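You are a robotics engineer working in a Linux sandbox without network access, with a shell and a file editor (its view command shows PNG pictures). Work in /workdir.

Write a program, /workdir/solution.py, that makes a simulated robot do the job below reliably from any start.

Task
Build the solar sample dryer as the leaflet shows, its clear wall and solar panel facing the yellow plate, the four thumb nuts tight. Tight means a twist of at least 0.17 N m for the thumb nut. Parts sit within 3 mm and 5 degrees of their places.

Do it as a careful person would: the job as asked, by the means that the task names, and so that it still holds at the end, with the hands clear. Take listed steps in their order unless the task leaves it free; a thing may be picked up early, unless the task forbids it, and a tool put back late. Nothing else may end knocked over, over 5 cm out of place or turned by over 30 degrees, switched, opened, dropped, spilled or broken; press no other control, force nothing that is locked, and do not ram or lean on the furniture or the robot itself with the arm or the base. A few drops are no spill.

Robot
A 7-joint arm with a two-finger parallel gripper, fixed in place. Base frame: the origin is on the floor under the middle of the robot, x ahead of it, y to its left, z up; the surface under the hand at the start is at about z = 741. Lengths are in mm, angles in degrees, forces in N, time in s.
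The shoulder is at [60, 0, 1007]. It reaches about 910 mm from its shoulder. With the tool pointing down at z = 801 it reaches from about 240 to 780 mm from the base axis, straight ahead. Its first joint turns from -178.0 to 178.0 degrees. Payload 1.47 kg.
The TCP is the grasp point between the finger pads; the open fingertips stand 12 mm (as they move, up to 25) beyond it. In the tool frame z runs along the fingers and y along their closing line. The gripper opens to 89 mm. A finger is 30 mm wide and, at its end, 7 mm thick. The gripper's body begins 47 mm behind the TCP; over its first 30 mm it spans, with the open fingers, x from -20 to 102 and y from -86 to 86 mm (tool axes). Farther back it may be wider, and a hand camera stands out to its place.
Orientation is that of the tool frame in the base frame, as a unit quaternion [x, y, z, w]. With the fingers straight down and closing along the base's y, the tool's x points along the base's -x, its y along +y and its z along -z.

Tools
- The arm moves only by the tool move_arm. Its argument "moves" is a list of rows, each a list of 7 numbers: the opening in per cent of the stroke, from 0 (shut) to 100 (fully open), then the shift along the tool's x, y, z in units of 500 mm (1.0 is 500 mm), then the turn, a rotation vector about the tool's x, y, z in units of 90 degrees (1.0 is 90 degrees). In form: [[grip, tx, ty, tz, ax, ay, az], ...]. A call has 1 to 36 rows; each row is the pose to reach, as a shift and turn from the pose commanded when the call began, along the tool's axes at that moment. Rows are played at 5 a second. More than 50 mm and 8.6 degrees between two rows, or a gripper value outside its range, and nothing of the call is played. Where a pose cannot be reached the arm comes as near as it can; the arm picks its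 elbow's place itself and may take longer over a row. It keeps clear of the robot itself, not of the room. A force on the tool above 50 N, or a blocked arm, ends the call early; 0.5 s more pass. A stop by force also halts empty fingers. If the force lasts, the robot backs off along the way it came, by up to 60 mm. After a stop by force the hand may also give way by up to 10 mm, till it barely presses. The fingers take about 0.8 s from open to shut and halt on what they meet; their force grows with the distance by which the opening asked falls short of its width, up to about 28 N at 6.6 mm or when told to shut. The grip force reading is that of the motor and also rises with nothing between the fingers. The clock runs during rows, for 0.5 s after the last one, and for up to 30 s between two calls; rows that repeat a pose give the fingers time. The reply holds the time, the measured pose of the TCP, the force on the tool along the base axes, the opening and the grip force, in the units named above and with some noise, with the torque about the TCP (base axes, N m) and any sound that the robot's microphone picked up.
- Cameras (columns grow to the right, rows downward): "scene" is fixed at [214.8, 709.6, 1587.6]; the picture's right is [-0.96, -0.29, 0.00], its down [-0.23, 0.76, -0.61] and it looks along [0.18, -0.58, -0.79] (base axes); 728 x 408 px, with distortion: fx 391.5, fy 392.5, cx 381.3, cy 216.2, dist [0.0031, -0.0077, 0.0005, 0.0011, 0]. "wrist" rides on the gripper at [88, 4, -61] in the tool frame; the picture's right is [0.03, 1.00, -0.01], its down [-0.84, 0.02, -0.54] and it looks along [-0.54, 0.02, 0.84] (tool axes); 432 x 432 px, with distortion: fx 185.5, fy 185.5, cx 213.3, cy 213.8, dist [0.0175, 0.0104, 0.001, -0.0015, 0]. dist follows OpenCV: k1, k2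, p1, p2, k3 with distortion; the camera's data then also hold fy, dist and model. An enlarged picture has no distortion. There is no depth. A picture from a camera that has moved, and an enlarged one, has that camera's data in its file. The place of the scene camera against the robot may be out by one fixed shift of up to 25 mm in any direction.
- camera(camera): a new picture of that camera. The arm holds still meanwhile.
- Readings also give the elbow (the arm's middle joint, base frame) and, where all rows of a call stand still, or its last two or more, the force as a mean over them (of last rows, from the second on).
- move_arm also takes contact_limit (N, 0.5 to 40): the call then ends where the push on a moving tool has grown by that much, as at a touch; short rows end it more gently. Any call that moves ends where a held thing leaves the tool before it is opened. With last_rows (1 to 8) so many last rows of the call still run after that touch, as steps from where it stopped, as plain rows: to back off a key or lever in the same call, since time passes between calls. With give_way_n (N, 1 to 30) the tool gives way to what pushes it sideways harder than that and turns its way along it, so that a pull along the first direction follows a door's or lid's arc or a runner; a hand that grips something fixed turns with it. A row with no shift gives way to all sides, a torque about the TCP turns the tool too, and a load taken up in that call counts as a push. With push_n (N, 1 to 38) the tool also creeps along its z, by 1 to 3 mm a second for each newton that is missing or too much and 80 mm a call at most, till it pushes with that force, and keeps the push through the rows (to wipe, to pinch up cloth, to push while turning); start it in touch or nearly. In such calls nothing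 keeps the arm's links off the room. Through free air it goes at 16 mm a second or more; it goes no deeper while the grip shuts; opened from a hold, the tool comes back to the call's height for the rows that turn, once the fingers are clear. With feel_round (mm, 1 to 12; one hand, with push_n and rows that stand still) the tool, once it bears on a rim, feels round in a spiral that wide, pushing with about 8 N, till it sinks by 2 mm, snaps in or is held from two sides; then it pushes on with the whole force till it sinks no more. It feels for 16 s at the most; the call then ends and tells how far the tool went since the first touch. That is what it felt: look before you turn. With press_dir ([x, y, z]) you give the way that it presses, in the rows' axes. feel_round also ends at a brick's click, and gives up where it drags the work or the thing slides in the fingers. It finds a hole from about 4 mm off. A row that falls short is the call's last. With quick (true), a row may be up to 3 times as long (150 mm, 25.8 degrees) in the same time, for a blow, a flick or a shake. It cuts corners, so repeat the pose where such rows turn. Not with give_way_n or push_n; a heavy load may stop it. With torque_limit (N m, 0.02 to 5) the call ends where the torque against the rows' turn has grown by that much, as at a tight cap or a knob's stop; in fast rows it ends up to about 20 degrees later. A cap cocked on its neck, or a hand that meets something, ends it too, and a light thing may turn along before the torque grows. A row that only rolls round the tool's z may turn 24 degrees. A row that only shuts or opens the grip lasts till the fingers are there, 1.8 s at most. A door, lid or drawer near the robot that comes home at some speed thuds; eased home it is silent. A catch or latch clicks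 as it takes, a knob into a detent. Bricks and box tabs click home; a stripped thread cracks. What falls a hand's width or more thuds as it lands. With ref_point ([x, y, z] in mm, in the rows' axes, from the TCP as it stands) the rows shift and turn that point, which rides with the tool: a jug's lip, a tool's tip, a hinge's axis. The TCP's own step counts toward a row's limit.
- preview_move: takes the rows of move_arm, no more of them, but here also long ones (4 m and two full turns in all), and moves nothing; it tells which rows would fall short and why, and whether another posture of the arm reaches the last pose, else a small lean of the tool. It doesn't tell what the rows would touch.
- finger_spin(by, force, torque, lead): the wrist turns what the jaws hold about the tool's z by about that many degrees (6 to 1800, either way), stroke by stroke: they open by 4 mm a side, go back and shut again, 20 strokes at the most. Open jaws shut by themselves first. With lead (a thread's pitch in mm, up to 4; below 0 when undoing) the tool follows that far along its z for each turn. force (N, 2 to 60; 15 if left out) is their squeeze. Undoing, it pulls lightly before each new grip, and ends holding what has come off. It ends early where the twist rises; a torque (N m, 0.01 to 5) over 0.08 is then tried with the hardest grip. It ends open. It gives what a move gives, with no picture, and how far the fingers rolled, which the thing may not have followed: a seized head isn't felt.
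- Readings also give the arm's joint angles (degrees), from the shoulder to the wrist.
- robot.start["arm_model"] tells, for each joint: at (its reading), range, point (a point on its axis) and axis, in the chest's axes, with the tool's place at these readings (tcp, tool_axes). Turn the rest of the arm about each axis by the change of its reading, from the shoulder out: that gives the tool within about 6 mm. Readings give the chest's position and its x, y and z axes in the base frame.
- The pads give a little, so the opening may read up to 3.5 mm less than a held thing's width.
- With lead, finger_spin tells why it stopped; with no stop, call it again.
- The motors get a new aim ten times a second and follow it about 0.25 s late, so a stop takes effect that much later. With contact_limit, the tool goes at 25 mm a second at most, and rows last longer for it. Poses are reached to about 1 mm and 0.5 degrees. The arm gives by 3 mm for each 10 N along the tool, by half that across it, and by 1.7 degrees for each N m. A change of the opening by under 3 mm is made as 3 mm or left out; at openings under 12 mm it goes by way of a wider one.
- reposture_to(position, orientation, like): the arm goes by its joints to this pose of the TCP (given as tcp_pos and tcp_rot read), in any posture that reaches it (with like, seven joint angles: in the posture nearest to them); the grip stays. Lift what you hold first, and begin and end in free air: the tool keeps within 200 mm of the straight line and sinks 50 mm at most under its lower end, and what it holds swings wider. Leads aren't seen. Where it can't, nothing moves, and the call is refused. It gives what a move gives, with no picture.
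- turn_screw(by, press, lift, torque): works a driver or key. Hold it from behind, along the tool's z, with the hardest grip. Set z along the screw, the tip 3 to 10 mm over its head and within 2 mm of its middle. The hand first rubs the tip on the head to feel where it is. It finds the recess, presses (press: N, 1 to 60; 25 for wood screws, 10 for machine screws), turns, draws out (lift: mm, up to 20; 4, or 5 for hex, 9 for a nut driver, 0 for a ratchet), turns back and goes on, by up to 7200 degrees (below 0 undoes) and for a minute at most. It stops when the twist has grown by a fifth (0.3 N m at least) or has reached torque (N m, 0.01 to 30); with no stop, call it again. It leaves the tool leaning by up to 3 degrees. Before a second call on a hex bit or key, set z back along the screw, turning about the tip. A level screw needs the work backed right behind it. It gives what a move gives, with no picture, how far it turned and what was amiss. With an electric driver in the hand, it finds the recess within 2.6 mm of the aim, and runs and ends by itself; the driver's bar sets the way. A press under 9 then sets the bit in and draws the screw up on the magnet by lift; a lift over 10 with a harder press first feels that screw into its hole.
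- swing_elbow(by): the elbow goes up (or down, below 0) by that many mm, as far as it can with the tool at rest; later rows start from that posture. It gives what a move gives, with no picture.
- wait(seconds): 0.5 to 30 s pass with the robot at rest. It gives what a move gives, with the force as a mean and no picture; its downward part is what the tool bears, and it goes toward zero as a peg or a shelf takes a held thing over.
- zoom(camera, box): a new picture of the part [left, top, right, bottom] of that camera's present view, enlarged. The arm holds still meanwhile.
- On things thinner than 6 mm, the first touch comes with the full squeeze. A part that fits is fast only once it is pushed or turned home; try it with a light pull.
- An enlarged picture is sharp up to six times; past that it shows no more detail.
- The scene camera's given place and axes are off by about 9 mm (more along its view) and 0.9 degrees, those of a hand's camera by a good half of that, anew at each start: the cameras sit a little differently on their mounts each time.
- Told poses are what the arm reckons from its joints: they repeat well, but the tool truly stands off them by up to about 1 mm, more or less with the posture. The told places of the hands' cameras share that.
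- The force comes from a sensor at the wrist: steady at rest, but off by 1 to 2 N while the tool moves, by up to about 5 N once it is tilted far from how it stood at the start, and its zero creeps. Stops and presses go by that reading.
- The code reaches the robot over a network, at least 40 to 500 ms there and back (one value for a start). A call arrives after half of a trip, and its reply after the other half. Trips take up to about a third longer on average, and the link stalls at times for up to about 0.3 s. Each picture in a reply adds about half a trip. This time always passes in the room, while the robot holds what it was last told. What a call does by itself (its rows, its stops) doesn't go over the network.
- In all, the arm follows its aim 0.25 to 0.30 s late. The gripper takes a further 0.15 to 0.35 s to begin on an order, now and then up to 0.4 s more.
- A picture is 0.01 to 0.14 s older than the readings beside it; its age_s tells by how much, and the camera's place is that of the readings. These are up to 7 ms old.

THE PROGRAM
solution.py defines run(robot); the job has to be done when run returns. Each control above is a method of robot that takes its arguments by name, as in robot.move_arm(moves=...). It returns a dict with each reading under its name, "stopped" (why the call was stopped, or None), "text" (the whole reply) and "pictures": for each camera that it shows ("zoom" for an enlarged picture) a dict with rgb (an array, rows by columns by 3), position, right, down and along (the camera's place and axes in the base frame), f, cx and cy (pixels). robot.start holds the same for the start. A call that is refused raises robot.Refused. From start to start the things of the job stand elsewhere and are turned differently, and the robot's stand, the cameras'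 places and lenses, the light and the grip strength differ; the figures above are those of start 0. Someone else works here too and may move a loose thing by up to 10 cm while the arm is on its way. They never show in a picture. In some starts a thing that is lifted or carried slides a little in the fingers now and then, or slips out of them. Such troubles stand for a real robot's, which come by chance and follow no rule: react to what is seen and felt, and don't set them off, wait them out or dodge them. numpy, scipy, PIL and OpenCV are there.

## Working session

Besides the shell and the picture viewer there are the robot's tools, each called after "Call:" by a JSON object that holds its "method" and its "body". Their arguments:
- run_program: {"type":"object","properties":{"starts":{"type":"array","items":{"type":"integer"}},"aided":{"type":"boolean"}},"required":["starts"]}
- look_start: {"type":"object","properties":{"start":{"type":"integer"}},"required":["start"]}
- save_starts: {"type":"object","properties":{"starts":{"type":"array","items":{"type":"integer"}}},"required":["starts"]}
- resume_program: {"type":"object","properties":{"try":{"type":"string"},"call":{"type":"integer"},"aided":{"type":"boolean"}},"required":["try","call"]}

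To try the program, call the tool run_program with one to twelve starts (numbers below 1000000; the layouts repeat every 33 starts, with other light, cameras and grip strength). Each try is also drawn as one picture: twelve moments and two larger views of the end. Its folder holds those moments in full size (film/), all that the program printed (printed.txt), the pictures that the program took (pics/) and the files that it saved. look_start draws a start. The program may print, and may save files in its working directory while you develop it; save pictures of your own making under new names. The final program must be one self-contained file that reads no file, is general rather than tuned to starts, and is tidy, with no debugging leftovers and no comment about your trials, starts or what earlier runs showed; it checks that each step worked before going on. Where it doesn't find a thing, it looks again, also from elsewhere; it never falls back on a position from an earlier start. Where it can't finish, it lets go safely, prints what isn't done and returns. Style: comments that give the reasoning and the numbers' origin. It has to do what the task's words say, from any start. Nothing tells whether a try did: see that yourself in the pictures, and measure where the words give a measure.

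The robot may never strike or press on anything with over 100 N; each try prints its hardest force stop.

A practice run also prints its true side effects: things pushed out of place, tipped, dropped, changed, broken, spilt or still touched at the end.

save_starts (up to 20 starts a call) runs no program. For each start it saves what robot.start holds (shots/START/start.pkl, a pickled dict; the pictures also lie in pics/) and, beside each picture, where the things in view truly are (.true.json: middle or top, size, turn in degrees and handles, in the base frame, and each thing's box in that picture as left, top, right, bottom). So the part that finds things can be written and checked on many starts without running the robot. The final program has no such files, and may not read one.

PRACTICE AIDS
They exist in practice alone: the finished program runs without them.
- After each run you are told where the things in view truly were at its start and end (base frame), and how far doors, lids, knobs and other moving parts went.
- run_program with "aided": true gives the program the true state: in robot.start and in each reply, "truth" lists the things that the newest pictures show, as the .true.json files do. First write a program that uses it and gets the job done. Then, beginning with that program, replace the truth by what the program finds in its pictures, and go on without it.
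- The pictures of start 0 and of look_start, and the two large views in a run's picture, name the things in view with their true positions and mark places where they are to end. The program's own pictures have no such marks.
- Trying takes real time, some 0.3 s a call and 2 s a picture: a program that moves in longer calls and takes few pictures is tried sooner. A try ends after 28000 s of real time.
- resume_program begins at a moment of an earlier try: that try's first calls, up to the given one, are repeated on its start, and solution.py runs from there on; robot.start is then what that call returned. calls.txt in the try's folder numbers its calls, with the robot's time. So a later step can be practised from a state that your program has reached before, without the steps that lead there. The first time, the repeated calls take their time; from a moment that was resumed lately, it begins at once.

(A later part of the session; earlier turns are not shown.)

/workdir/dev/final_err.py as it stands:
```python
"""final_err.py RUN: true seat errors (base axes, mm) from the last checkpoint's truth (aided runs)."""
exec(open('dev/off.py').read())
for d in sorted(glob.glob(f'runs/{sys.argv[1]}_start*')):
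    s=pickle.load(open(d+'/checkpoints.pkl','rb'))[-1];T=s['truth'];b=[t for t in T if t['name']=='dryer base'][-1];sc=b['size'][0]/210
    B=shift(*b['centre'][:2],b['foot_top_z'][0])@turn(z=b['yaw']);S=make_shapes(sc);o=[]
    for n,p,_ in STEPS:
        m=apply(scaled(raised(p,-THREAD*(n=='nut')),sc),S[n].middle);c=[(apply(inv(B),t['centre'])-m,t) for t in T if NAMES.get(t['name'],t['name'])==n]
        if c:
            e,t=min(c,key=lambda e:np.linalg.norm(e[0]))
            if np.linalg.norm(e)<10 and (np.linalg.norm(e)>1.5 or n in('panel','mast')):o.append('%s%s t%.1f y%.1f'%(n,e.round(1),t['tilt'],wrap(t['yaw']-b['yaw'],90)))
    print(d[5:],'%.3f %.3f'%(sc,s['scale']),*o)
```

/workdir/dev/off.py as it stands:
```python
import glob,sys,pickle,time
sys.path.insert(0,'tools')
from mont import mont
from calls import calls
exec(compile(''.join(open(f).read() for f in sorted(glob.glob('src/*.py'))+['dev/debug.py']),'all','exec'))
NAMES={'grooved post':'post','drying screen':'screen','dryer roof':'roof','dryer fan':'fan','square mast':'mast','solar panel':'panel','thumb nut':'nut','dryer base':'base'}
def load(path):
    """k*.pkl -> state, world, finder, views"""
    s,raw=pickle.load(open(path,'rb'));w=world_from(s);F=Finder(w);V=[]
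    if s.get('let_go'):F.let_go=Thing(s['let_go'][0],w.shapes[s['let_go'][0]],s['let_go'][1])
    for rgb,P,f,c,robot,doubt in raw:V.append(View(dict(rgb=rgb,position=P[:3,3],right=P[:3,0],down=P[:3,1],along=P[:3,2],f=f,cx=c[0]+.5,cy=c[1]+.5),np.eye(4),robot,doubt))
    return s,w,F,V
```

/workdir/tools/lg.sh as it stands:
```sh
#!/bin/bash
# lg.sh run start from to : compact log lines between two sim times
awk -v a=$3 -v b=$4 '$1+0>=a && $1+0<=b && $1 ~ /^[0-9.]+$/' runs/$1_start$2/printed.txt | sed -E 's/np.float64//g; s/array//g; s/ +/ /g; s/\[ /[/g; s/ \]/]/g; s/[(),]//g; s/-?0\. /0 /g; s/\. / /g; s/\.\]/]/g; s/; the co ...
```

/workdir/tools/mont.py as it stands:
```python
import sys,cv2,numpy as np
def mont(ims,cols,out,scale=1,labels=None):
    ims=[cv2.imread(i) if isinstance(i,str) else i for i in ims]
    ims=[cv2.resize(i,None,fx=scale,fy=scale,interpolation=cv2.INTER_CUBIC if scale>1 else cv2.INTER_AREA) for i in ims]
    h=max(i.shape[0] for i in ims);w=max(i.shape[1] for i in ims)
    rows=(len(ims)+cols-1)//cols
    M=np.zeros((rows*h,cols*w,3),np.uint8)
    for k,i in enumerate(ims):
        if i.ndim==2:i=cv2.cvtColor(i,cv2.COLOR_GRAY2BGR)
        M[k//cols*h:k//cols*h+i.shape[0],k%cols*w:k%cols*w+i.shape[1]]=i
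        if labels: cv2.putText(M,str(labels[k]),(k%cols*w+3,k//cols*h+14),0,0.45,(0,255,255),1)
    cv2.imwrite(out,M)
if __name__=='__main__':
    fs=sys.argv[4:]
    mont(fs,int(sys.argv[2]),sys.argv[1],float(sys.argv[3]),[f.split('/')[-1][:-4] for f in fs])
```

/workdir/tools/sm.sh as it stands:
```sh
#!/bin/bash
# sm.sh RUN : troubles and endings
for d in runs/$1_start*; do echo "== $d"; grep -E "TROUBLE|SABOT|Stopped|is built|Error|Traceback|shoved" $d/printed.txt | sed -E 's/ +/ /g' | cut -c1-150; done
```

```bash
cd /workdir; tools/sm.sh 025; python dev/final_err.py 025; ls runs/025_start1 | grep -v '^d[0-9]' | head -30
```

```text
== runs/025_start1
 477.9 TROUBLE the black wall does not sit right
1784.8 TROUBLE the mast slipped out
1862.9 shoved panel [-1.6 -0.1 4.1] stopped in row 4: the force on the tool changed by as much as was asked; the commanded pose now lies on the row's 
1902.3 shoved panel [-1.4 0.4 1.1] None
1946.0 TROUBLE the arm did not get where it was sent
The dryer is built and its four nuts are tight.
== runs/025_start13
The dryer is built and its four nuts are tight.
== runs/025_start16
1301.0 TROUBLE the fingers met something
1336.7 TROUBLE the fingers met something
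The dryer is built and its four nuts are tight.
== runs/025_start17
 570.9 TROUBLE the base is not where it was
1554.1 TROUBLE the panel does not show where it was let go
The dryer is built and its four nuts are tight.
== runs/025_start18
The dryer is built and its four nuts are tight.
== runs/025_start19
The dryer is built and its four nuts are tight.
== runs/025_start41
 196.1 TROUBLE the fingers met something
1798.1 shoved panel [-0.2 -0.4 0.3] None
1839.5 shoved panel [-0.1 -0.4 0.6] None
1879.9 TROUBLE the fingers met something
1911.8 TROUBLE the fingers met something
1943.1 TROUBLE the fingers met something
2005.6 TROUBLE the panel is not where it was seen
The dryer is built and its four nuts are tight.
== runs/025_start43
 769.5 TROUBLE the roof does not go in
1921.5 shoved panel [-0.4 0.6 0.5] None
The dryer is built and its four nuts are tight.
== runs/025_start48
1147.0 TROUBLE the nut does not show where it was let go
The dryer is built and its four nuts are tight.
== runs/025_start5
 430.4 TROUBLE the louvred wall does not sit right
The dryer is built and its four nuts are tight.
025_start1 0.943 0.942 clear wall[-1.4  0.5  0.8] t0.0 y-1.0 mast[ 1.4 -0.   0.4] t0.0 y-1.0
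025_start13 0.976 0.976 black wall[1.1 1.2 0.6] t0.0 y0.0 mast[-0.6  1.3  0.2] t0.0 y0.0
025_start16 0.938 0.941 louvred wall[-0.5 -1.6  0.1] t0.0 y0.0 mast[-0.5  0.9  0.1] t0.0 y0.0
025_start17 0.986 0.987 mast[-0.8  0.7 -0.3] t0.0 y1.0
025_start18 0.976 0.978 mast[1.2 0.1 0.2] t0.0 y0.0
025_start19 0.948 0.948 louvred wall[ 0.5 -2.  -0.5] t0.0 y0.0 screen[-1.  -1.  -0.9] t0.0 y0.0 mast[-1.   0.1 -0.4] t0.0 y0.0
025_start41 0.995 0.993 mast[ 0.3 -0.3  0.2] t0.0 y0.0
025_start43 0.929 0.927 louvred wall[ 0.5 -1.6  0.7] t0.0 y0.0 louvred wall[ 0.8 -1.3  0.7] t0.0 y0.0 screen[ 1.1 -0.9  0.6] t0.0 y0.0 mast[-0.7 -0.4  0.6] t0.0 y0.0
025_start48 0.971 0.968 mast[-0.4 -0.1 -0.1] t0.0 y0.0
025_start5 0.924 0.925 post[-1.2  1.  -0.6] t0.0 y0.0 post[-1.5 -0.6 -0.6] t0.0 y-1.0 louvred wall[-0.9  1.3  0. ] t0.0 y0.0 nut[-1.2  1.  -0.5] t0.0 y-33.0 mast[-0.1  0.7 -0.7] t0.0 y-1.0
calls.txt
checkpoints.pkl
film
film.png
k01_survey.pkl
k02_survey.pkl
k03_round.pkl
k04_round.pkl
k05_round.pkl
k06_round.pkl
k07_round.pkl
pics
printed.txt
solution.py
```

```bash
cd /workdir && echo S1; tools/lg.sh 025 1 430 560; tools/lg.sh 025 1 1930 2063; echo S5; tools/lg.sh 025 5 395 500; echo S16; tools/lg.sh 025 16 1280 1400
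```

```text
S1
 432.4 down [-0.6 -0.2 0.2 0 0 0.2] [0.2 0.2 0.8]
 439.0 host [-0.4 0.1 0.2 0] [0.76 0.62]
 439.0 placed [0.78 1.7 0.66 311.17]
 439.0 sits post [0 -0.2 -0.2 0 -0.1 -90] 0.24 0.12
 439.0 STEP black wall
 439.0 plan black wall [0 0 0.3 [55 645 829 0 0 -78] 29 0 0.2 [36 586 845 0 0 81]]
 444.2 look black wall [1.1 1.5 -2.1 0.5 -0.5 -0.2] [0.74]
 446.2 look black wall [-0.1 -0.4 0.2 -0.2 0.1 0.1] [0.72 0.84]
 451.7 width 3.5 3.67 [0.15 0.32 0.35]
 461.5 host [0.1 0.1 0.2 -0] [0.64 1.78]
 463.2 hold [-0.3 0 -0.1 -0.1 0.5 0.1] 0.68 0.68
 470.9 down [0.5 -0.9 -0.1 -0.2 0.1 -0] [-0.2 0.4 0.6]
 477.9 host [-0.3 0.3 0.2 -0.1] [0.58 1.58]
 477.9 placed [0.59 1.17 0.47 132.12]
 477.9 sits black wall [-1.9 -5.1 1.1 -1.3 -5 -179.4] 3.23 3.33
 477.9 TROUBLE the black wall does not sit right
 491.8 keep 3 round
 491.8 wall tones [124.5 52.0]
 491.8 sits black wall [-1.4 -4 1.5 0.1 4.3 179.9] 2.8 2.73
 491.8 plan black wall [0 0 0.2 [36 586 846 0 -3 81] 29 0 0.2 [36 586 845 0 0 81]]
 500.1 look black wall [-4.4 0.6 -0.6 0.6 2.6 -0.5] [0.45]
 502.1 look black wall [1.8 -0.2 -0.5 0 -1.1 0.4] [0.37 0.44]
 507.3 width 3.8 3.67 [2.12 3.04 0.38]
 511.9 host [-0.3 -0.7 0.2 0.2] [0.64 1.78]
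 513.6 hold [-1.3 0 2.3 -0.1 -0.9 0.1] 0.62 0.67
 521.5 down [0.1 -0.2 -0.2 0 0.1 -0] [0.5 0.4 1]
 528.2 host [0.3 0.3 0.2 -0.1] [0.61 1.61]
 528.2 placed [0.61 1.04 0.47 130.39]
 528.2 sits black wall [-2.5 -3.8 0.4 -3.4 -3.4 -178.5] 2.36 3.44
 528.2 STEP louvred wall
 528.2 plan louvred wall [0 0 0.2 [57 545 828 0 0 -76] 33 0 0.0 [43 517 845 0 0 -1]]
 536.7 look louvred wall [-0.2 -0.1 0.5 -0.1 -0.2 -0.1] [0.92]
 538.7 look louvred wall [0.2 0.4 -0.3 0.1 -0.1 -0.1] [0.86 0.91]
 543.9 width 3.5 3.67 [0.11 0.38 0.17]
 550.3 host [0.2 -0.2 -0.3 0.1] [0.66 1.58]
 552.0 hold [0.1 0.1 0.2 -0.1 -0.3 0.1] 0.66 0.66
 559.6 down [-0.1 -0.1 0.4 0 -0.2 0.1] [0.1 0.7 0.5]
1931.2 look panel [-0.2 -0.8 0.4 0 -0.7 -0.5] [0.64]
1933.3 look panel [0 -0.2 0.1 0 0.1 0.1] [0.63 0.52]
1938.5 width 6.4 5.65 [-1.42 0.7 0.95]
1946.0 stopped None [184.3 41.3] [-1.17 0.42 0.46] time: 1944.4
1946.0 TROUBLE the arm did not get where it was sent
1950.2 hold [-0.3 0 0.2 0.1 -0.5 0.1] 0.79 0.8
1955.3 down [0.7 -0.1 0.4 0 0.2 -0.3] [-1.7 0.6 1.4]
1973.3 keep 7 round
1973.3 plan panel [0 164 3.7 [4 746 807 37 15 143] 366 164 4.6 [81 451 795 -57 -19 29] 366 4 0.4 [75 455 790 19 -2 -22] 26 4 0.7 [35 575 953 23 15 77]]
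1988.7 look panel [0.1 -0.4 -0.7 0 -0.3 0.4] [0.58]
1990.8 look panel [-0.6 0.3 -0.5 0 -0.3 -0.2] [0.49 0.62]
1995.7 width 6.4 5.65 [-1.63 0.95 0.95]
2009.8 hold [-0.1 0 -0.3 -0.1 0.2 0.1] 0.7 0.7
2013.0 down [1 -0.5 -0.8 -0.6 -0.1 0.1] [-1 -0.1 2.6]
2018.2 plan panel [0 4 0.4 [75 457 790 18 -2 -22] 30 4 0.7 [35 575 953 23 15 77]]
2024.6 look panel [0.5 0.1 0.4 0.7 0.1 0.1] [0.63]
2026.6 look panel [0.5 -0.1 0.1 0 0 0] [0.61 0.57]
2032.5 width 52.8 52.66 [-1.12 0.68 1.18]
2040.7 host [0.3 0.3 0.6 -0.1] [0.61 1.51]
2043.5 hold [-0.2 0 4.5 -0.5 2.2 0] 0.14 0.54
2043.5 pin [-0.05 0.05 0 0.02 0.13 0.88] 0.52
2048.8 down [-0.6 0.1 0.1 0.4 -0.1 -0.1] [-1.1 1 2.9]
2048.8 host [0 -0.2 -0.4 0] [0.67 1.38]
2051.6 hold [0 0 0 -0.4 0 -0.1] 0.58 0.58
2058.8 host [-0.3 0 0.2 0] [0.67 1.33]
2058.8 placed [0.69 1.88 0.6 368.69]
2058.8 sits panel [-0.4 -0.3 -0.3 0.1 0.3 0.1] 0.55 0.37
S5
 400.1 look louvred wall [-1.3 -1.1 -0.2 -0.4 0 0.6] [0.59]
 402.1 look louvred wall [1.2 1.3 -1.2 0.5 -0.6 -0.2] [0.53 0.76]
 407.7 width 3.4 3.61 [0.07 -0.68 0.01]
 414.0 host [-0.6 -0.4 -0.1 0] [0.62 1.72]
 415.9 hold [-0.2 0 0.4 -0.4 -0.1 0] 0.66 0.66
 423.5 down [0.3 0.1 0.3 0.2 -0.1 -0.1] [0.2 -0.8 0.3]
 430.4 host [0.4 1 0.7 -0.2] [0.49 1.16]
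 430.4 placed [0.71 0.98 0.54 136.25]
 430.4 sits louvred wall [-1.1 8.8 0.3 -0.2 9.2 -179.6] 4.71 5.87
 430.4 TROUBLE the louvred wall does not sit right
 443.4 keep 2 round
 443.4 sits louvred wall [0.9 8.1 1.9 -0.6 8.6 -179.6] 4.65 5.5
 443.4 plan louvred wall [0 13 0.0 [37 473 848 5 -2 -13] 30 13 0.0 [37 472 847 0 0 -13]]
 450.4 look louvred wall [-0.6 0.3 1 0 0.2 0.1] [0.72]
 452.4 look louvred wall [2.9 -0.9 -0.6 -0.4 -0.9 0] [0.7 0.53]
 457.8 width 4.6 3.61 [2.61 -2.16 0.11]
 462.5 host [-1.9 -0.4 0 -0.3] [0.63 1.71]
 464.4 hold [0.3 -0.1 0.8 -0.5 0.9 0] 0.63 0.63
 471.8 down [-0.1 0.2 1.1 0 0.3 -0.2] [-0.1 -0.5 1.2]
 478.7 host [0.4 0.2 0.4 -0.1] [0.69 1.17]
 478.7 placed [0.77 0.99 0.59 178.41]
 478.7 sits louvred wall [0.3 -0.5 0.8 -0.6 0.5 179.4] 0.87 0.75
 478.7 STEP screen
 478.7 plan screen [0 39 0.6 [74 363 781 0 0 35] 18 39 0.6 [47 461 802 0 0 -3]]
 484.4 look screen [0.6 -0.8 0 0 0 0.1] [0.68]
 486.6 look screen [0 0.2 0.1 0 0 -0] [0.68 0.73]
 492.3 width 36.9 36.65 [0.35 -0.45 0.89]
 497.3 host [-0.3 -0.2 -0.4 0.1] [0.6 1.34]
 499.2 hold [-0.1 0.1 0.2 -0.1 -0.1 -0] 0.65 0.65
S16
1280.3 host [-0.3 0 0 -0] [0.68 0.56]
1280.3 placed [0.75 2 0.65 94.85]
1280.3 nut down [0.52 0.13]
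1280.3 STEP nut
1280.3 reposture [46 5.4 30.4 119 -4.3 55.8 79.5]
1288.1 plan nut [0 1 0.5 [57 382 771 -8 6 51] 17 1 0.1 [56 447 887 0 10 2]]
1293.4 look nut [-0.4 0.4 -0.1 0 0 -3.8] [0.85]
1296.7 look nut [0 0 0 0 0 -0] [0.86 0.78]
1299.7 met [5.94 -0.47 -36.23 0.16 -0.01 -0.1] [0 -1.2 0] stopped in row 1: the force on the tool changed by as much as was asked; the commanded pose now lies on the row'
1301.0 met [6.03 -0.87 -36.12 0.27 0.22 -0.09] [0.3 -0.7 -0.5] stopped in row 1: the force on the tool changed by as much as was asked; the commanded pose now lies on the
1301.0 TROUBLE the fingers met something
1317.0 keep 2 round
1317.0 plan nut [0 2 0.7 [57 383 771 -8 6 -125] 17 2 0.1 [56 452 887 0 -10 3]]
1329.2 look nut [-0.4 0.1 -0.1 0 0 -0] [0.75]
1332.5 look nut [0 0 0.1 0 0 0] [0.75 0.69]
1335.3 met [-6.59 -0.06 -35.77 -0.14 0.02 0.21] [0.2 -1.4 0] stopped in row 1: the force on the tool changed by as much as was asked; the commanded pose now lies on the r
1336.7 met [-6.6 0.34 -35.77 -0.25 0.01 0.22] [0.1 -0.7 -0.3] stopped in row 1: the force on the tool changed by as much as was asked; the commanded pose now lies on the 
1336.7 TROUBLE the fingers met something
1339.0 reposture [95.5 -22.2 -32.1 141.2 -25.1 55.6 -103.2]
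1359.9 keep 3 round
1359.9 plan nut [0 17 0.6 [56 382 772 18 8 114] 17 17 0.4 [56 455 888 1 -20 3]]
1373.7 look nut [0 0.4 -0.2 0 0 -0] [0.75]
1377.1 look nut [-0.2 0.1 0 0 0 0] [0.7 0.58]
1385.1 width 21.3 22.96 [0 -0.03 -0.8]
1393.5 host [-0.7 0.4 0.2 0] [0.6 0.79]
1397.3 hold [0.1 0 -0.4 0 0.2 -0] 0.7 0.7
1397.3 pin [0.48 -0.66 0.03 0.14 -0.02 -0] 0.44
```

```bash
cd /workdir && echo S17; tools/lg.sh 025 17 545 640; tools/lg.sh 025 17 1520 1630; echo S43; tools/lg.sh 025 43 560 860 | cut -c1-110; echo S48; tools/lg.sh 025 48 1115 1200
```

```text
S17
 550.6 look nut [-0.9 -0.1 0.1 0 0 -3.7] [0.8]
 552.4 look nut [0.1 0 -0.1 0 0 0] [0.77 0.72]
 557.2 width 23.7 24.09 [0.23 -0.25 0.82]
 564.9 host [-0.2 -0.6 -0.4 0.1] [0.35 0.91]
 566.8 hold [-0.5 -0.2 0.2 0 -0.2 0] 0.63 0.65
 566.8 pin [-0.62 0.34 0.03 0.48 0.31 0] 0.38
 570.9 down [-0.6 -0.4 0.7 0 0 -0.1] [0.4 -0.4 1.2]
 570.9 host [0.2 4.1 0.1 0.1] [0.17 0.78]
 570.9 TROUBLE the base is not where it was
 579.6 hold [2.1 0.2 -0.3 0 0.6 -0] 0.41 0.46
 584.3 down [-0.7 0.2 0.8 -0.2 -0.2 0] [0.5 -0.6 1.1]
 601.1 reposture [25.8 2 28.9 111.4 -1.6 50.7 1.6]
 605.6 keep 2 round
 605.6 plan nut [0 2 0.4 [64 398 772 -10 2 -104] 21 2 0.2 [54 608 893 5 -8 32]]
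 615.6 look nut [0.3 0.5 -0.2 0 0 -3.7] [0.75]
 617.5 look nut [-0.1 0 -0.1 0 0 0] [0.75 0.64]
 622.3 width 23.9 24.09 [0.47 -0.25 0.88]
 630.9 host [0.3 -0.2 0.2 -0.1] [0.5 0.9]
 632.7 hold [-0.5 -0.1 0.2 0 -0.8 0] 0.66 0.67
 632.7 pin [0.41 -0.62 -0.01 0 0.09 -0] 0.42
 636.6 down [0.2 0.1 -0.2 0.2 -0.2 0.2] [0.3 -0.1 0.9]
 636.6 host [0.4 -0.2 0.3 -0.1] [0.38 0.77]
 638.5 hold [-0.1 -0.1 0.1 0 -1 -0] 0.69 0.69
1523.8 width 55.2 55.18 [1.06 0.57 0.33]
1529.9 host [0.1 -0.2 -0.1 0.1] [0.64 1.49]
1532.4 hold [-0.7 -0.2 -0.2 0.1 -1.3 -0.1] 0.6 0.64
1532.4 pin [0.03 0.13 0 -0.63 0.81 -0.18] 0.5
1537.3 down [-0.1 1.6 2 0 0.2 -0.3] [0.1 1.5 0.5]
1537.3 host [0 0 0.1 0] [0.65 1.37]
1539.9 hold [0.1 0 0 0.1 0.2 0] 0.66 0.66
1544.8 down [0.6 2.2 0.2 0.4 -0.2 -0.3] [-1.4 2.8 1.8]
1544.8 host [0 0 0 -0] [0.64 1.36]
1547.3 hold [0 0 0 0 0 0] 0.66 0.66
1554.1 host [0.2 0.3 0.1 0] [0.67 1.38]
1554.1 placed [0.05 1.78 0.04 -137.71]
1554.1 TROUBLE the panel does not show where it was let go
1557.1 reposture [17.3 10.6 28.8 101.4 15.5 70.9 -10.7]
1569.3 keep 3 round
1569.3 forget panel [367.73 419.35 936.63] [0.02 5.56 0.02 -596.66]
1569.3 found panel [[203 401 762] 51 [0.56 5]]
1569.3 plan panel [0 156 1.9 [71 428 804 -16 -11 33] 27 156 5.6 [58 525 959 -70 -8 6]]
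1594.0 look panel [-0.2 -0.5 0.1 0 -0.1 -0.1] [0.64]
1595.8 look panel [-0.7 -2.3 -0.3 -1.8 0.3 0] [0.68 0.71]
1600.8 width 6.9 5.92 [1.13 0.78 0.55]
1606.5 host [-0.5 -0.5 -0.2 -0] [0.55 1.66]
1609.0 hold [0.8 0 -3 0.1 0.2 -0.5] 0.44 0.56
1609.0 pin [0.2 0 0.04 0.15 0.24 0.35] 0.43
1614.2 down [-0.1 -0.3 0.7 -0.1 0.1 -0.1] [0.9 0.6 1.4]
1614.2 host [0.3 -0.2 0.1 -0] [0.52 1.65]
1616.7 hold [-0.5 0.1 -0.3 -0.2 0 0.1] 0.58 0.57
1623.7 host [0.3 0.6 0.2 0] [0.62 1.73]
1623.7 placed [0.55 2 0.48 209.06]
1623.7 sits panel [-0.2 -0.5 -0.2 -0.1 0.4 0] 0.55 0.38
S43
 566.5 host [-0.1 0.1 0 -0] [0.59 1.24]
 566.5 placed [0.59 1.17 0.47 258.55]
 566.5 sits screen [0.5 -0.8 -0.2 -0.4 0.2 0.1] 0.94 0.42
 566.5 STEP clear wall
 566.5 plan clear wall [0 0 0.2 [9 558 817 0 0 -81] 33 0 0.1 [-17 496 834 0 0 -10]]
 573.0 look clear wall [-0.3 0.4 -0.1 0.3 0.2 -0] [0.83]
 575.5 look clear wall [0.1 -0.2 -0.2 0 -0.2 -0] [0.78 0.85]
 581.5 width 3.6 3.62 [0.49 0 0.19]
 589.4 host [0.3 -0.4 0.2 0] [0.6 1.79]
 592.1 hold [0.1 -0.4 -0.1 -0.1 0 0.1] 0.75 0.75
 600.4 down [0.1 -0.4 -0.7 0.1 0 -0.3] [-0.1 0.1 0.6]
 608.2 host [0 -0.2 -0.2 0] [0.54 1.54]
 608.2 placed [0.95 0.75 0.68 173.3]
 608.2 sits clear wall [1.1 -0.1 -1.3 0.4 -0.7 0.5] 1.49 0.95
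 608.2 STEP roof
 608.2 plan roof [0 13 0.2 [-49 532 762 0 0 63] 25 13 0.0 [-23 510 867 0 0 -17]]
 615.0 look roof [-0.3 -0.6 0.3 0 0 -0] [0.7]
 617.5 look roof [0 0 -0.1 0 0 0] [0.71 0.7]
 623.7 width 48.4 48.4 [0.22 0.12 0.91]
 631.8 host [2.7 2 0.3 0] [0.39 0.72]
 634.5 hold [0.4 -0.3 0.1 0 0.1 0.1] 0.59 0.59
 638.5 down [0.7 -0.7 15.4 0.1 0 0.3] [0.2 -0.5 0.8]
 642.8 down [0.4 -0.3 15.2 -0.1 0.4 0.1] [0.2 0.2 0.8]
 647.2 down [0.3 -0.5 15.2 0 0.4 0.1] [-1.4 0.3 4.6]
 651.8 down [0.5 -0.4 15.2 0 0.4 0.1] [0.1 -0.4 1.1]
 654.8 host [-0.1 0 0 0] [0.39 0.71]
 657.5 hold [0 -0.1 -0.3 0 -0.3 -0] 0.59 0.59
 661.9 down [0 -0.9 15.3 0 0.1 0.2] [0.6 -0.3 -0.1]
 666.1 down [0.3 -1.5 15.4 0 0.1 0.2] [0.3 0 -0.3]
 670.5 down [0.2 -0.4 15.2 0 0.2 0.2] [-0.3 0.3 1.8]
 674.9 down [0.5 -1 15.1 0 0.2 0.1] [0.1 0.1 0]
 677.9 host [0 0 0 -0] [0.39 0.71]
 680.6 hold [0 0 -0.2 0 -0.1 -0] 0.6 0.6
 685.0 down [0 -0.8 15.5 0 0.1 0.1] [0.5 -0.2 -0.4]
 689.4 down [0.3 -1.2 15.2 0 0.2 0.3] [-0.1 -0.1 0.5]
 693.7 down [0.1 -0.4 15.2 0 0.2 0.3] [-2.3 0.7 7.6]
 698.2 down [0.3 -1 15.4 0 0.1 0.3] [0.4 -0.3 -1.4]
 701.2 host [0 0 0 -0] [0.4 0.71]
 703.9 hold [-0.1 0 -0.3 0 -0.2 -0] 0.58 0.58
 708.3 down [0.1 -1 15.6 -0.1 0.1 0.3] [1.3 0 -0.7]
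 712.2 down [0.6 -0.9 15.3 0 0.3 0.2] [0.6 -0.7 1.7]
 716.9 down [0.7 -0.3 15.5 0 -0.1 0.2] [0.5 -0.3 -1.2]
 721.4 down [-0.5 -0.5 15.2 -0.1 0.2 0.2] [1.3 0 -0.1]
 724.4 host [0 0 0 -0] [0.4 0.71]
 727.1 hold [0 0 -0.2 0 -0.1 -0] 0.57 0.57
 731.7 down [0 -0.7 15.6 0 0.1 0.2] [0.5 -0.1 -0.2]
 736.0 down [0.5 -0.8 15.5 0 0.2 0.2] [0.3 -0.4 0.7]
 740.4 down [0.1 -0.6 15.4 0 0.1 0.2] [0.6 -0.3 -0.1]
 744.9 down [0.5 -0.2 15.4 0 0 0.2] [0.6 0 -0.4]
 747.9 host [0 0 0 -0] [0.39 0.71]
 750.7 hold [-0.1 0 -0.3 0 0 0] 0.6 0.6
 755.0 down [0.1 -0.6 15.5 0 0 0.2] [0.6 -0.2 0]
 759.4 down [0.4 -0.8 15.2 0 0.1 0.2] [1 0 0.1]
 763.9 down [-0.1 -0.5 15.2 0 0.1 0.2] [1.1 -0.4 0.7]
 768.4 down [0.1 -0.6 15.2 0 0.1 0.2] [1 0 0.6]
 769.5 TROUBLE the roof does not go in
 777.7 hold [0.1 0 -0.1 -0.1 -0.1 -0.1] 0.49 0.49
 783.5 down [0.4 0.6 0.1 0.1 -0.1 -0] [0.6 0.1 -1.5]
 791.5 reposture [-24.8 14.6 -26.7 106.4 7.1 60.3 57.8]
 808.4 keep 2 round
 808.4 plan roof [0 39 0.1 [-49 531 763 0 0 -27] 25 39 0.3 [-24 510 867 0 0 -107]]
 817.0 look roof [0 -0.4 -0.2 0 0 0] [0.76]
 819.6 look roof [-0.1 0 0.1 0 0 -0] [0.75 0.76]
 825.8 width 48.4 48.4 [0.24 0.19 0.75]
 833.7 host [0.6 0 -0.3 0.1] [0.57 0.97]
 836.4 hold [0 -0.3 -0.2 0 0.1 0] 0.57 0.57
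 842.2 down [0 0.3 -0.2 0.1 0.1 0.3] [0.5 0 -1.1]
 849.6 host [-0.7 0 -0.1 -0] [0.55 0.61]
 849.6 placed [0.6 1.81 0.51 471.88]
 849.6 sits roof [0.1 0 -0.1 0 0.1 0.2] 0.12 0.21
 849.6 STEP nut
 849.6 plan nut [0 0 0.2 [-30 302 761 0 0 7] 13 0 0.1 [-34 459 876 0 0 3]]
 857.5 look nut [0.4 -0.6 0 0 0 0] [0.78]
 860.0 look nut [-0.1 0 -0.2 0 0 0] [0.76 0.66]
S48
1116.8 down [-0.4 0.1 2.8 0 -0.3 0.5] [-0.2 0.5 0.2]
1121.3 down [-0.5 0 2.8 0 -0.3 0.5] [0 0.1 0.5]
1124.4 host [-0.1 -0.1 0.3 0] [0.65 0.73]
1127.3 hold [0.2 0 -0.2 0 -0.1 -0] 0.7 0.73
1127.3 pin [0.43 0.11 0.01 0.11 -0.4 0] 0.5
1131.8 down [-0.2 -0.3 2.5 -0.2 -0.1 0.3] [0.1 0.3 0.2]
1136.3 down [0 0.2 2.4 -0.2 -0.1 0.3] [0 0.3 1.3]
1136.3 host [0.1 -0.1 -0.1 -0] [0.65 0.68]
1139.3 hold [-0.2 0 0.1 0 0.3 -0] 0.51 0.44
1147.0 host [-0.1 0.1 0.1 0] [0.69 0.71]
1147.0 placed [0.01 2 0.01 -43.2]
1147.0 TROUBLE the nut does not show where it was let go
1161.9 keep 2 round
1161.9 forget nut [466.75 285.07 869.38] [0.07 6 0.07 -108.32]
1161.9 found nut [[486 283 867] 90 [0.43 5.72]]
1161.9 plan nut [0 47 2.3 [33 529 885 4 -35 7] 24 47 3.6 [32 485 886 43 34 -51]]
1176.3 look nut [0.3 -0.1 -0.7 -0.1 -0.1 0] [0.64]
1178.7 look nut [-0.1 0.3 0.2 0 0 -0] [0.57 0.74]
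1184.5 width 21.9 23.62 [-0.52 -0.03 0.32]
1190.9 host [-0.5 0.1 0.3 0.1] [0.64 0.6]
1193.9 hold [-0.1 0 -0.2 0 0.6 -0] 0.84 0.8
1193.9 pin [0 0 0 0 0 0] 0.0
1198.5 down [0.3 0.4 -0.4 -0.1 -0.2 -0] [0.3 0.1 0.5]
1198.5 host [0 0 0 0] [0.7 0.65]
```

```bash
cd /workdir; tools/lg.sh 025 17 1495 1525; grep -E "found panel" runs/025_start17/printed.txt | cut -c1-150; ls runs/025_start17/pics | grep -iE "panel|pin" | tail -32 | tr '\n' ' '; echo; tools/lg.sh 025 48 1055 1122
```

```text
1496.9 hold [-0.1 -0.2 -0.1 0.1 -0.1 -0] 0.57 0.59
1502.0 down [0.2 0 0.6 -0.2 -0.1 -0.1] [0.6 0.5 1]
1508.3 host [-0.1 0.1 0.1 -0] [0.62 1.39]
1508.3 placed [0.61 1.49 0.51 61.24]
1508.3 sits mast [0 0 0.3 0.1 0.1 -89.9] 0.31 0.18
1508.3 STEP panel
1508.3 plan panel [0 0 0.4 [5 715 788 -13 16 -50] 15 0 0.3 [54 522 958 20 1 2]]
1516.4 look panel [-1.6 0.8 -1.7 0.5 0.2 0.1] [0.74]
1518.4 look panel [-0.4 -0.1 -0.7 -0.2 0.2 0.1] [0.72 0.64]
1523.8 width 55.2 55.18 [1.06 0.57 0.33]
 113.0 found panel [(array([782.,  55., 768.]), 40, array([0.53, 2.89]))]
1569.3 found panel [(array([203., 401., 762.]), 51, array([0.56, 5.  ]))]

1055.2 hold [-1.4 -0.1 1.4 0 -1.2 0] 0.83 0.96
1055.2 pin [0.35 0.08 0.01 0.11 0.03 0] 0.53
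1059.2 down [0.5 0.4 2.6 0 0 -0.1] [-0.3 -0.1 0.2]
1063.9 down [0.1 0.2 -3.3 0 0 -0.1] [-0.9 0.3 0.3]
1063.9 host [0.2 -0.1 -0.1 0.1] [0.67 0.68]
1066.9 hold [-4.8 -0.2 0.3 0 1.6 0] 0.09 0.64
1070.5 host [-0.1 0 0.1 0] [0.66 0.73]
1073.5 hold [1.6 0 -1.8 0 0.7 -0] 0.66 0.73
1073.5 pin [0.31 0.09 0.01 -0.07 0.52 -0] 0.49
1077.6 down [-0.2 -0.3 3.4 -0.1 -0.1 0.3] [-0.4 -0.1 0.6]
1082.1 down [0.5 1.4 2.4 -0.1 -0.2 0.4] [-1.6 -0.2 0.5]
1082.1 host [0.1 0.2 -0.1 -0] [0.69 0.69]
1085.1 hold [-0.4 0 0.4 0 0.4 -0] 0.63 0.63
1089.8 down [-0.3 0.1 3 -0.2 -0.2 0.5] [-0.4 0 0.5]
1094.3 down [-0.6 0.1 3 -0.2 -0.2 0.5] [-0.2 0.2 0.5]
1097.3 host [-0.2 0 0 0] [0.64 0.73]
1100.3 hold [0.3 0 -0.3 0 -0.1 -0] 0.72 0.68
1100.3 pin [0.45 0.09 0.01 -0.06 -0.63 0] 0.49
1104.6 down [-0.5 0 3 0 -0.2 0.5] [-0.1 -0.1 0.7]
1109.0 down [0.2 0.5 3.1 0 -0.3 0.3] [0 0.3 1.2]
1109.0 host [0.1 0 -0.2 -0] [0.69 0.69]
1112.0 hold [-0.7 0 0.7 0 -0.1 -0] 0.62 0.63
1116.8 down [-0.4 0.1 2.8 0 -0.3 0.5] [-0.2 0.5 0.2]
1121.3 down [-0.5 0 2.8 0 -0.3 0.5] [0 0.1 0.5]
```

```bash
cd /workdir && ls runs/025_start17 | grep -E "panel|pin" | tail -24 | tr '\n' ' '; echo; ls runs/025_start48 | grep -E "nut|pin" | tr '\n' ' '
```

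```text
d092_pin.jpg d093_pin.jpg d103_pin.jpg d104_pin.jpg d121_pick_panel.jpg d122_over_panel.jpg d123_over_panel.jpg d124_pin.jpg d125_pin.jpg d126_over_panel.jpg d127_over_panel.jpg d128_over_panel.jpg d129_over_panel.jpg d130_sits_panel.jpg d131_sits_panel.jpg d134_pick_panel.jpg d135_over_panel.jpg d136_over_panel.jpg d137_pin.jpg d138_pin.jpg d139_over_panel.jpg d140_over_panel.jpg d141_sits_panel.jpg d142_sits_panel.jpg 
d001_pick_nut.jpg d002_over_nut.jpg d003_over_nut.jpg d059_pick_nut.jpg d060_over_nut.jpg d061_over_nut.jpg d062_pin.jpg d063_pin.jpg d064_over_nut.jpg d065_over_nut.jpg d066_sits_nut.jpg d067_sits_nut.jpg d068_sits_nut.jpg d069_sits_nut.jpg d070_pick_nut.jpg d071_over_nut.jpg d072_over_nut.jpg d073_pin.jpg d074_pin.jpg d075_over_nut.jpg d076_over_nut.jpg d077_sits_nut.jpg d078_sits_nut.jpg d079_sits_nut.jpg d080_sits_nut.jpg d081_pick_nut.jpg d082_over_nut.jpg d083_over_nut.jpg d084_pin.jpg d085_pin.jpg d086_over_nut.jpg d087_over_nut.jpg d088_over_nut.jpg d089_over_nut.jpg d090_pin.jpg d091_pin.jpg d092_over_nut.jpg d093_over_nut.jpg d094_over_nut.jpg d095_over_nut.jpg d096_pin.jpg d097_pin.jpg d098_over_nut.jpg d099_over_nut.jpg d100_over_nut.jpg d101_over_nut.jpg d102_pin.jpg d103_pin.jpg d104_over_nut.jpg d105_over_nut.jpg d106_sits_nut.jpg d107_sits_nut.jpg d110_pick_nut.jpg d111_over_nut.jpg d112_over_nut.jpg d113_pin.jpg d114_pin.jpg d115_over_nut.jpg d116_over_nut.jpg d117_sits_nut.jpg d118_sits_nut.jpg d119_sits_nut.jpg d120_sits_nut.jpg d121_pick_nut.jpg d122_over_nut.jpg d123_over_nut.jpg d124_pin.jpg d125_pin.jpg d126_over_nut.jpg d127_over_nut.jpg d128_sits_nut.jpg d129_sits_nut.jpg d130_sits_nut.jpg d131_sits_nut.jpg d145_pin.jpg d146_pin.jpg 
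```

```bash
cd /workdir && R=runs/025_start17; python tools/mont.py v/m1.png 3 0.55 $R/d121* $R/d122* $R/d123* $R/d128* $R/d129* $R/d131*; R=runs/025_start48; python tools/mont.py v/m2.png 4 0.55 $R/d081* $R/d082* $R/d084* $R/d086* $R/d088* $R/d092* $R/d094* $R/d098* $R/d100* $R/d104* $R/d071* $R/d075*
```

```text
(no output)
```

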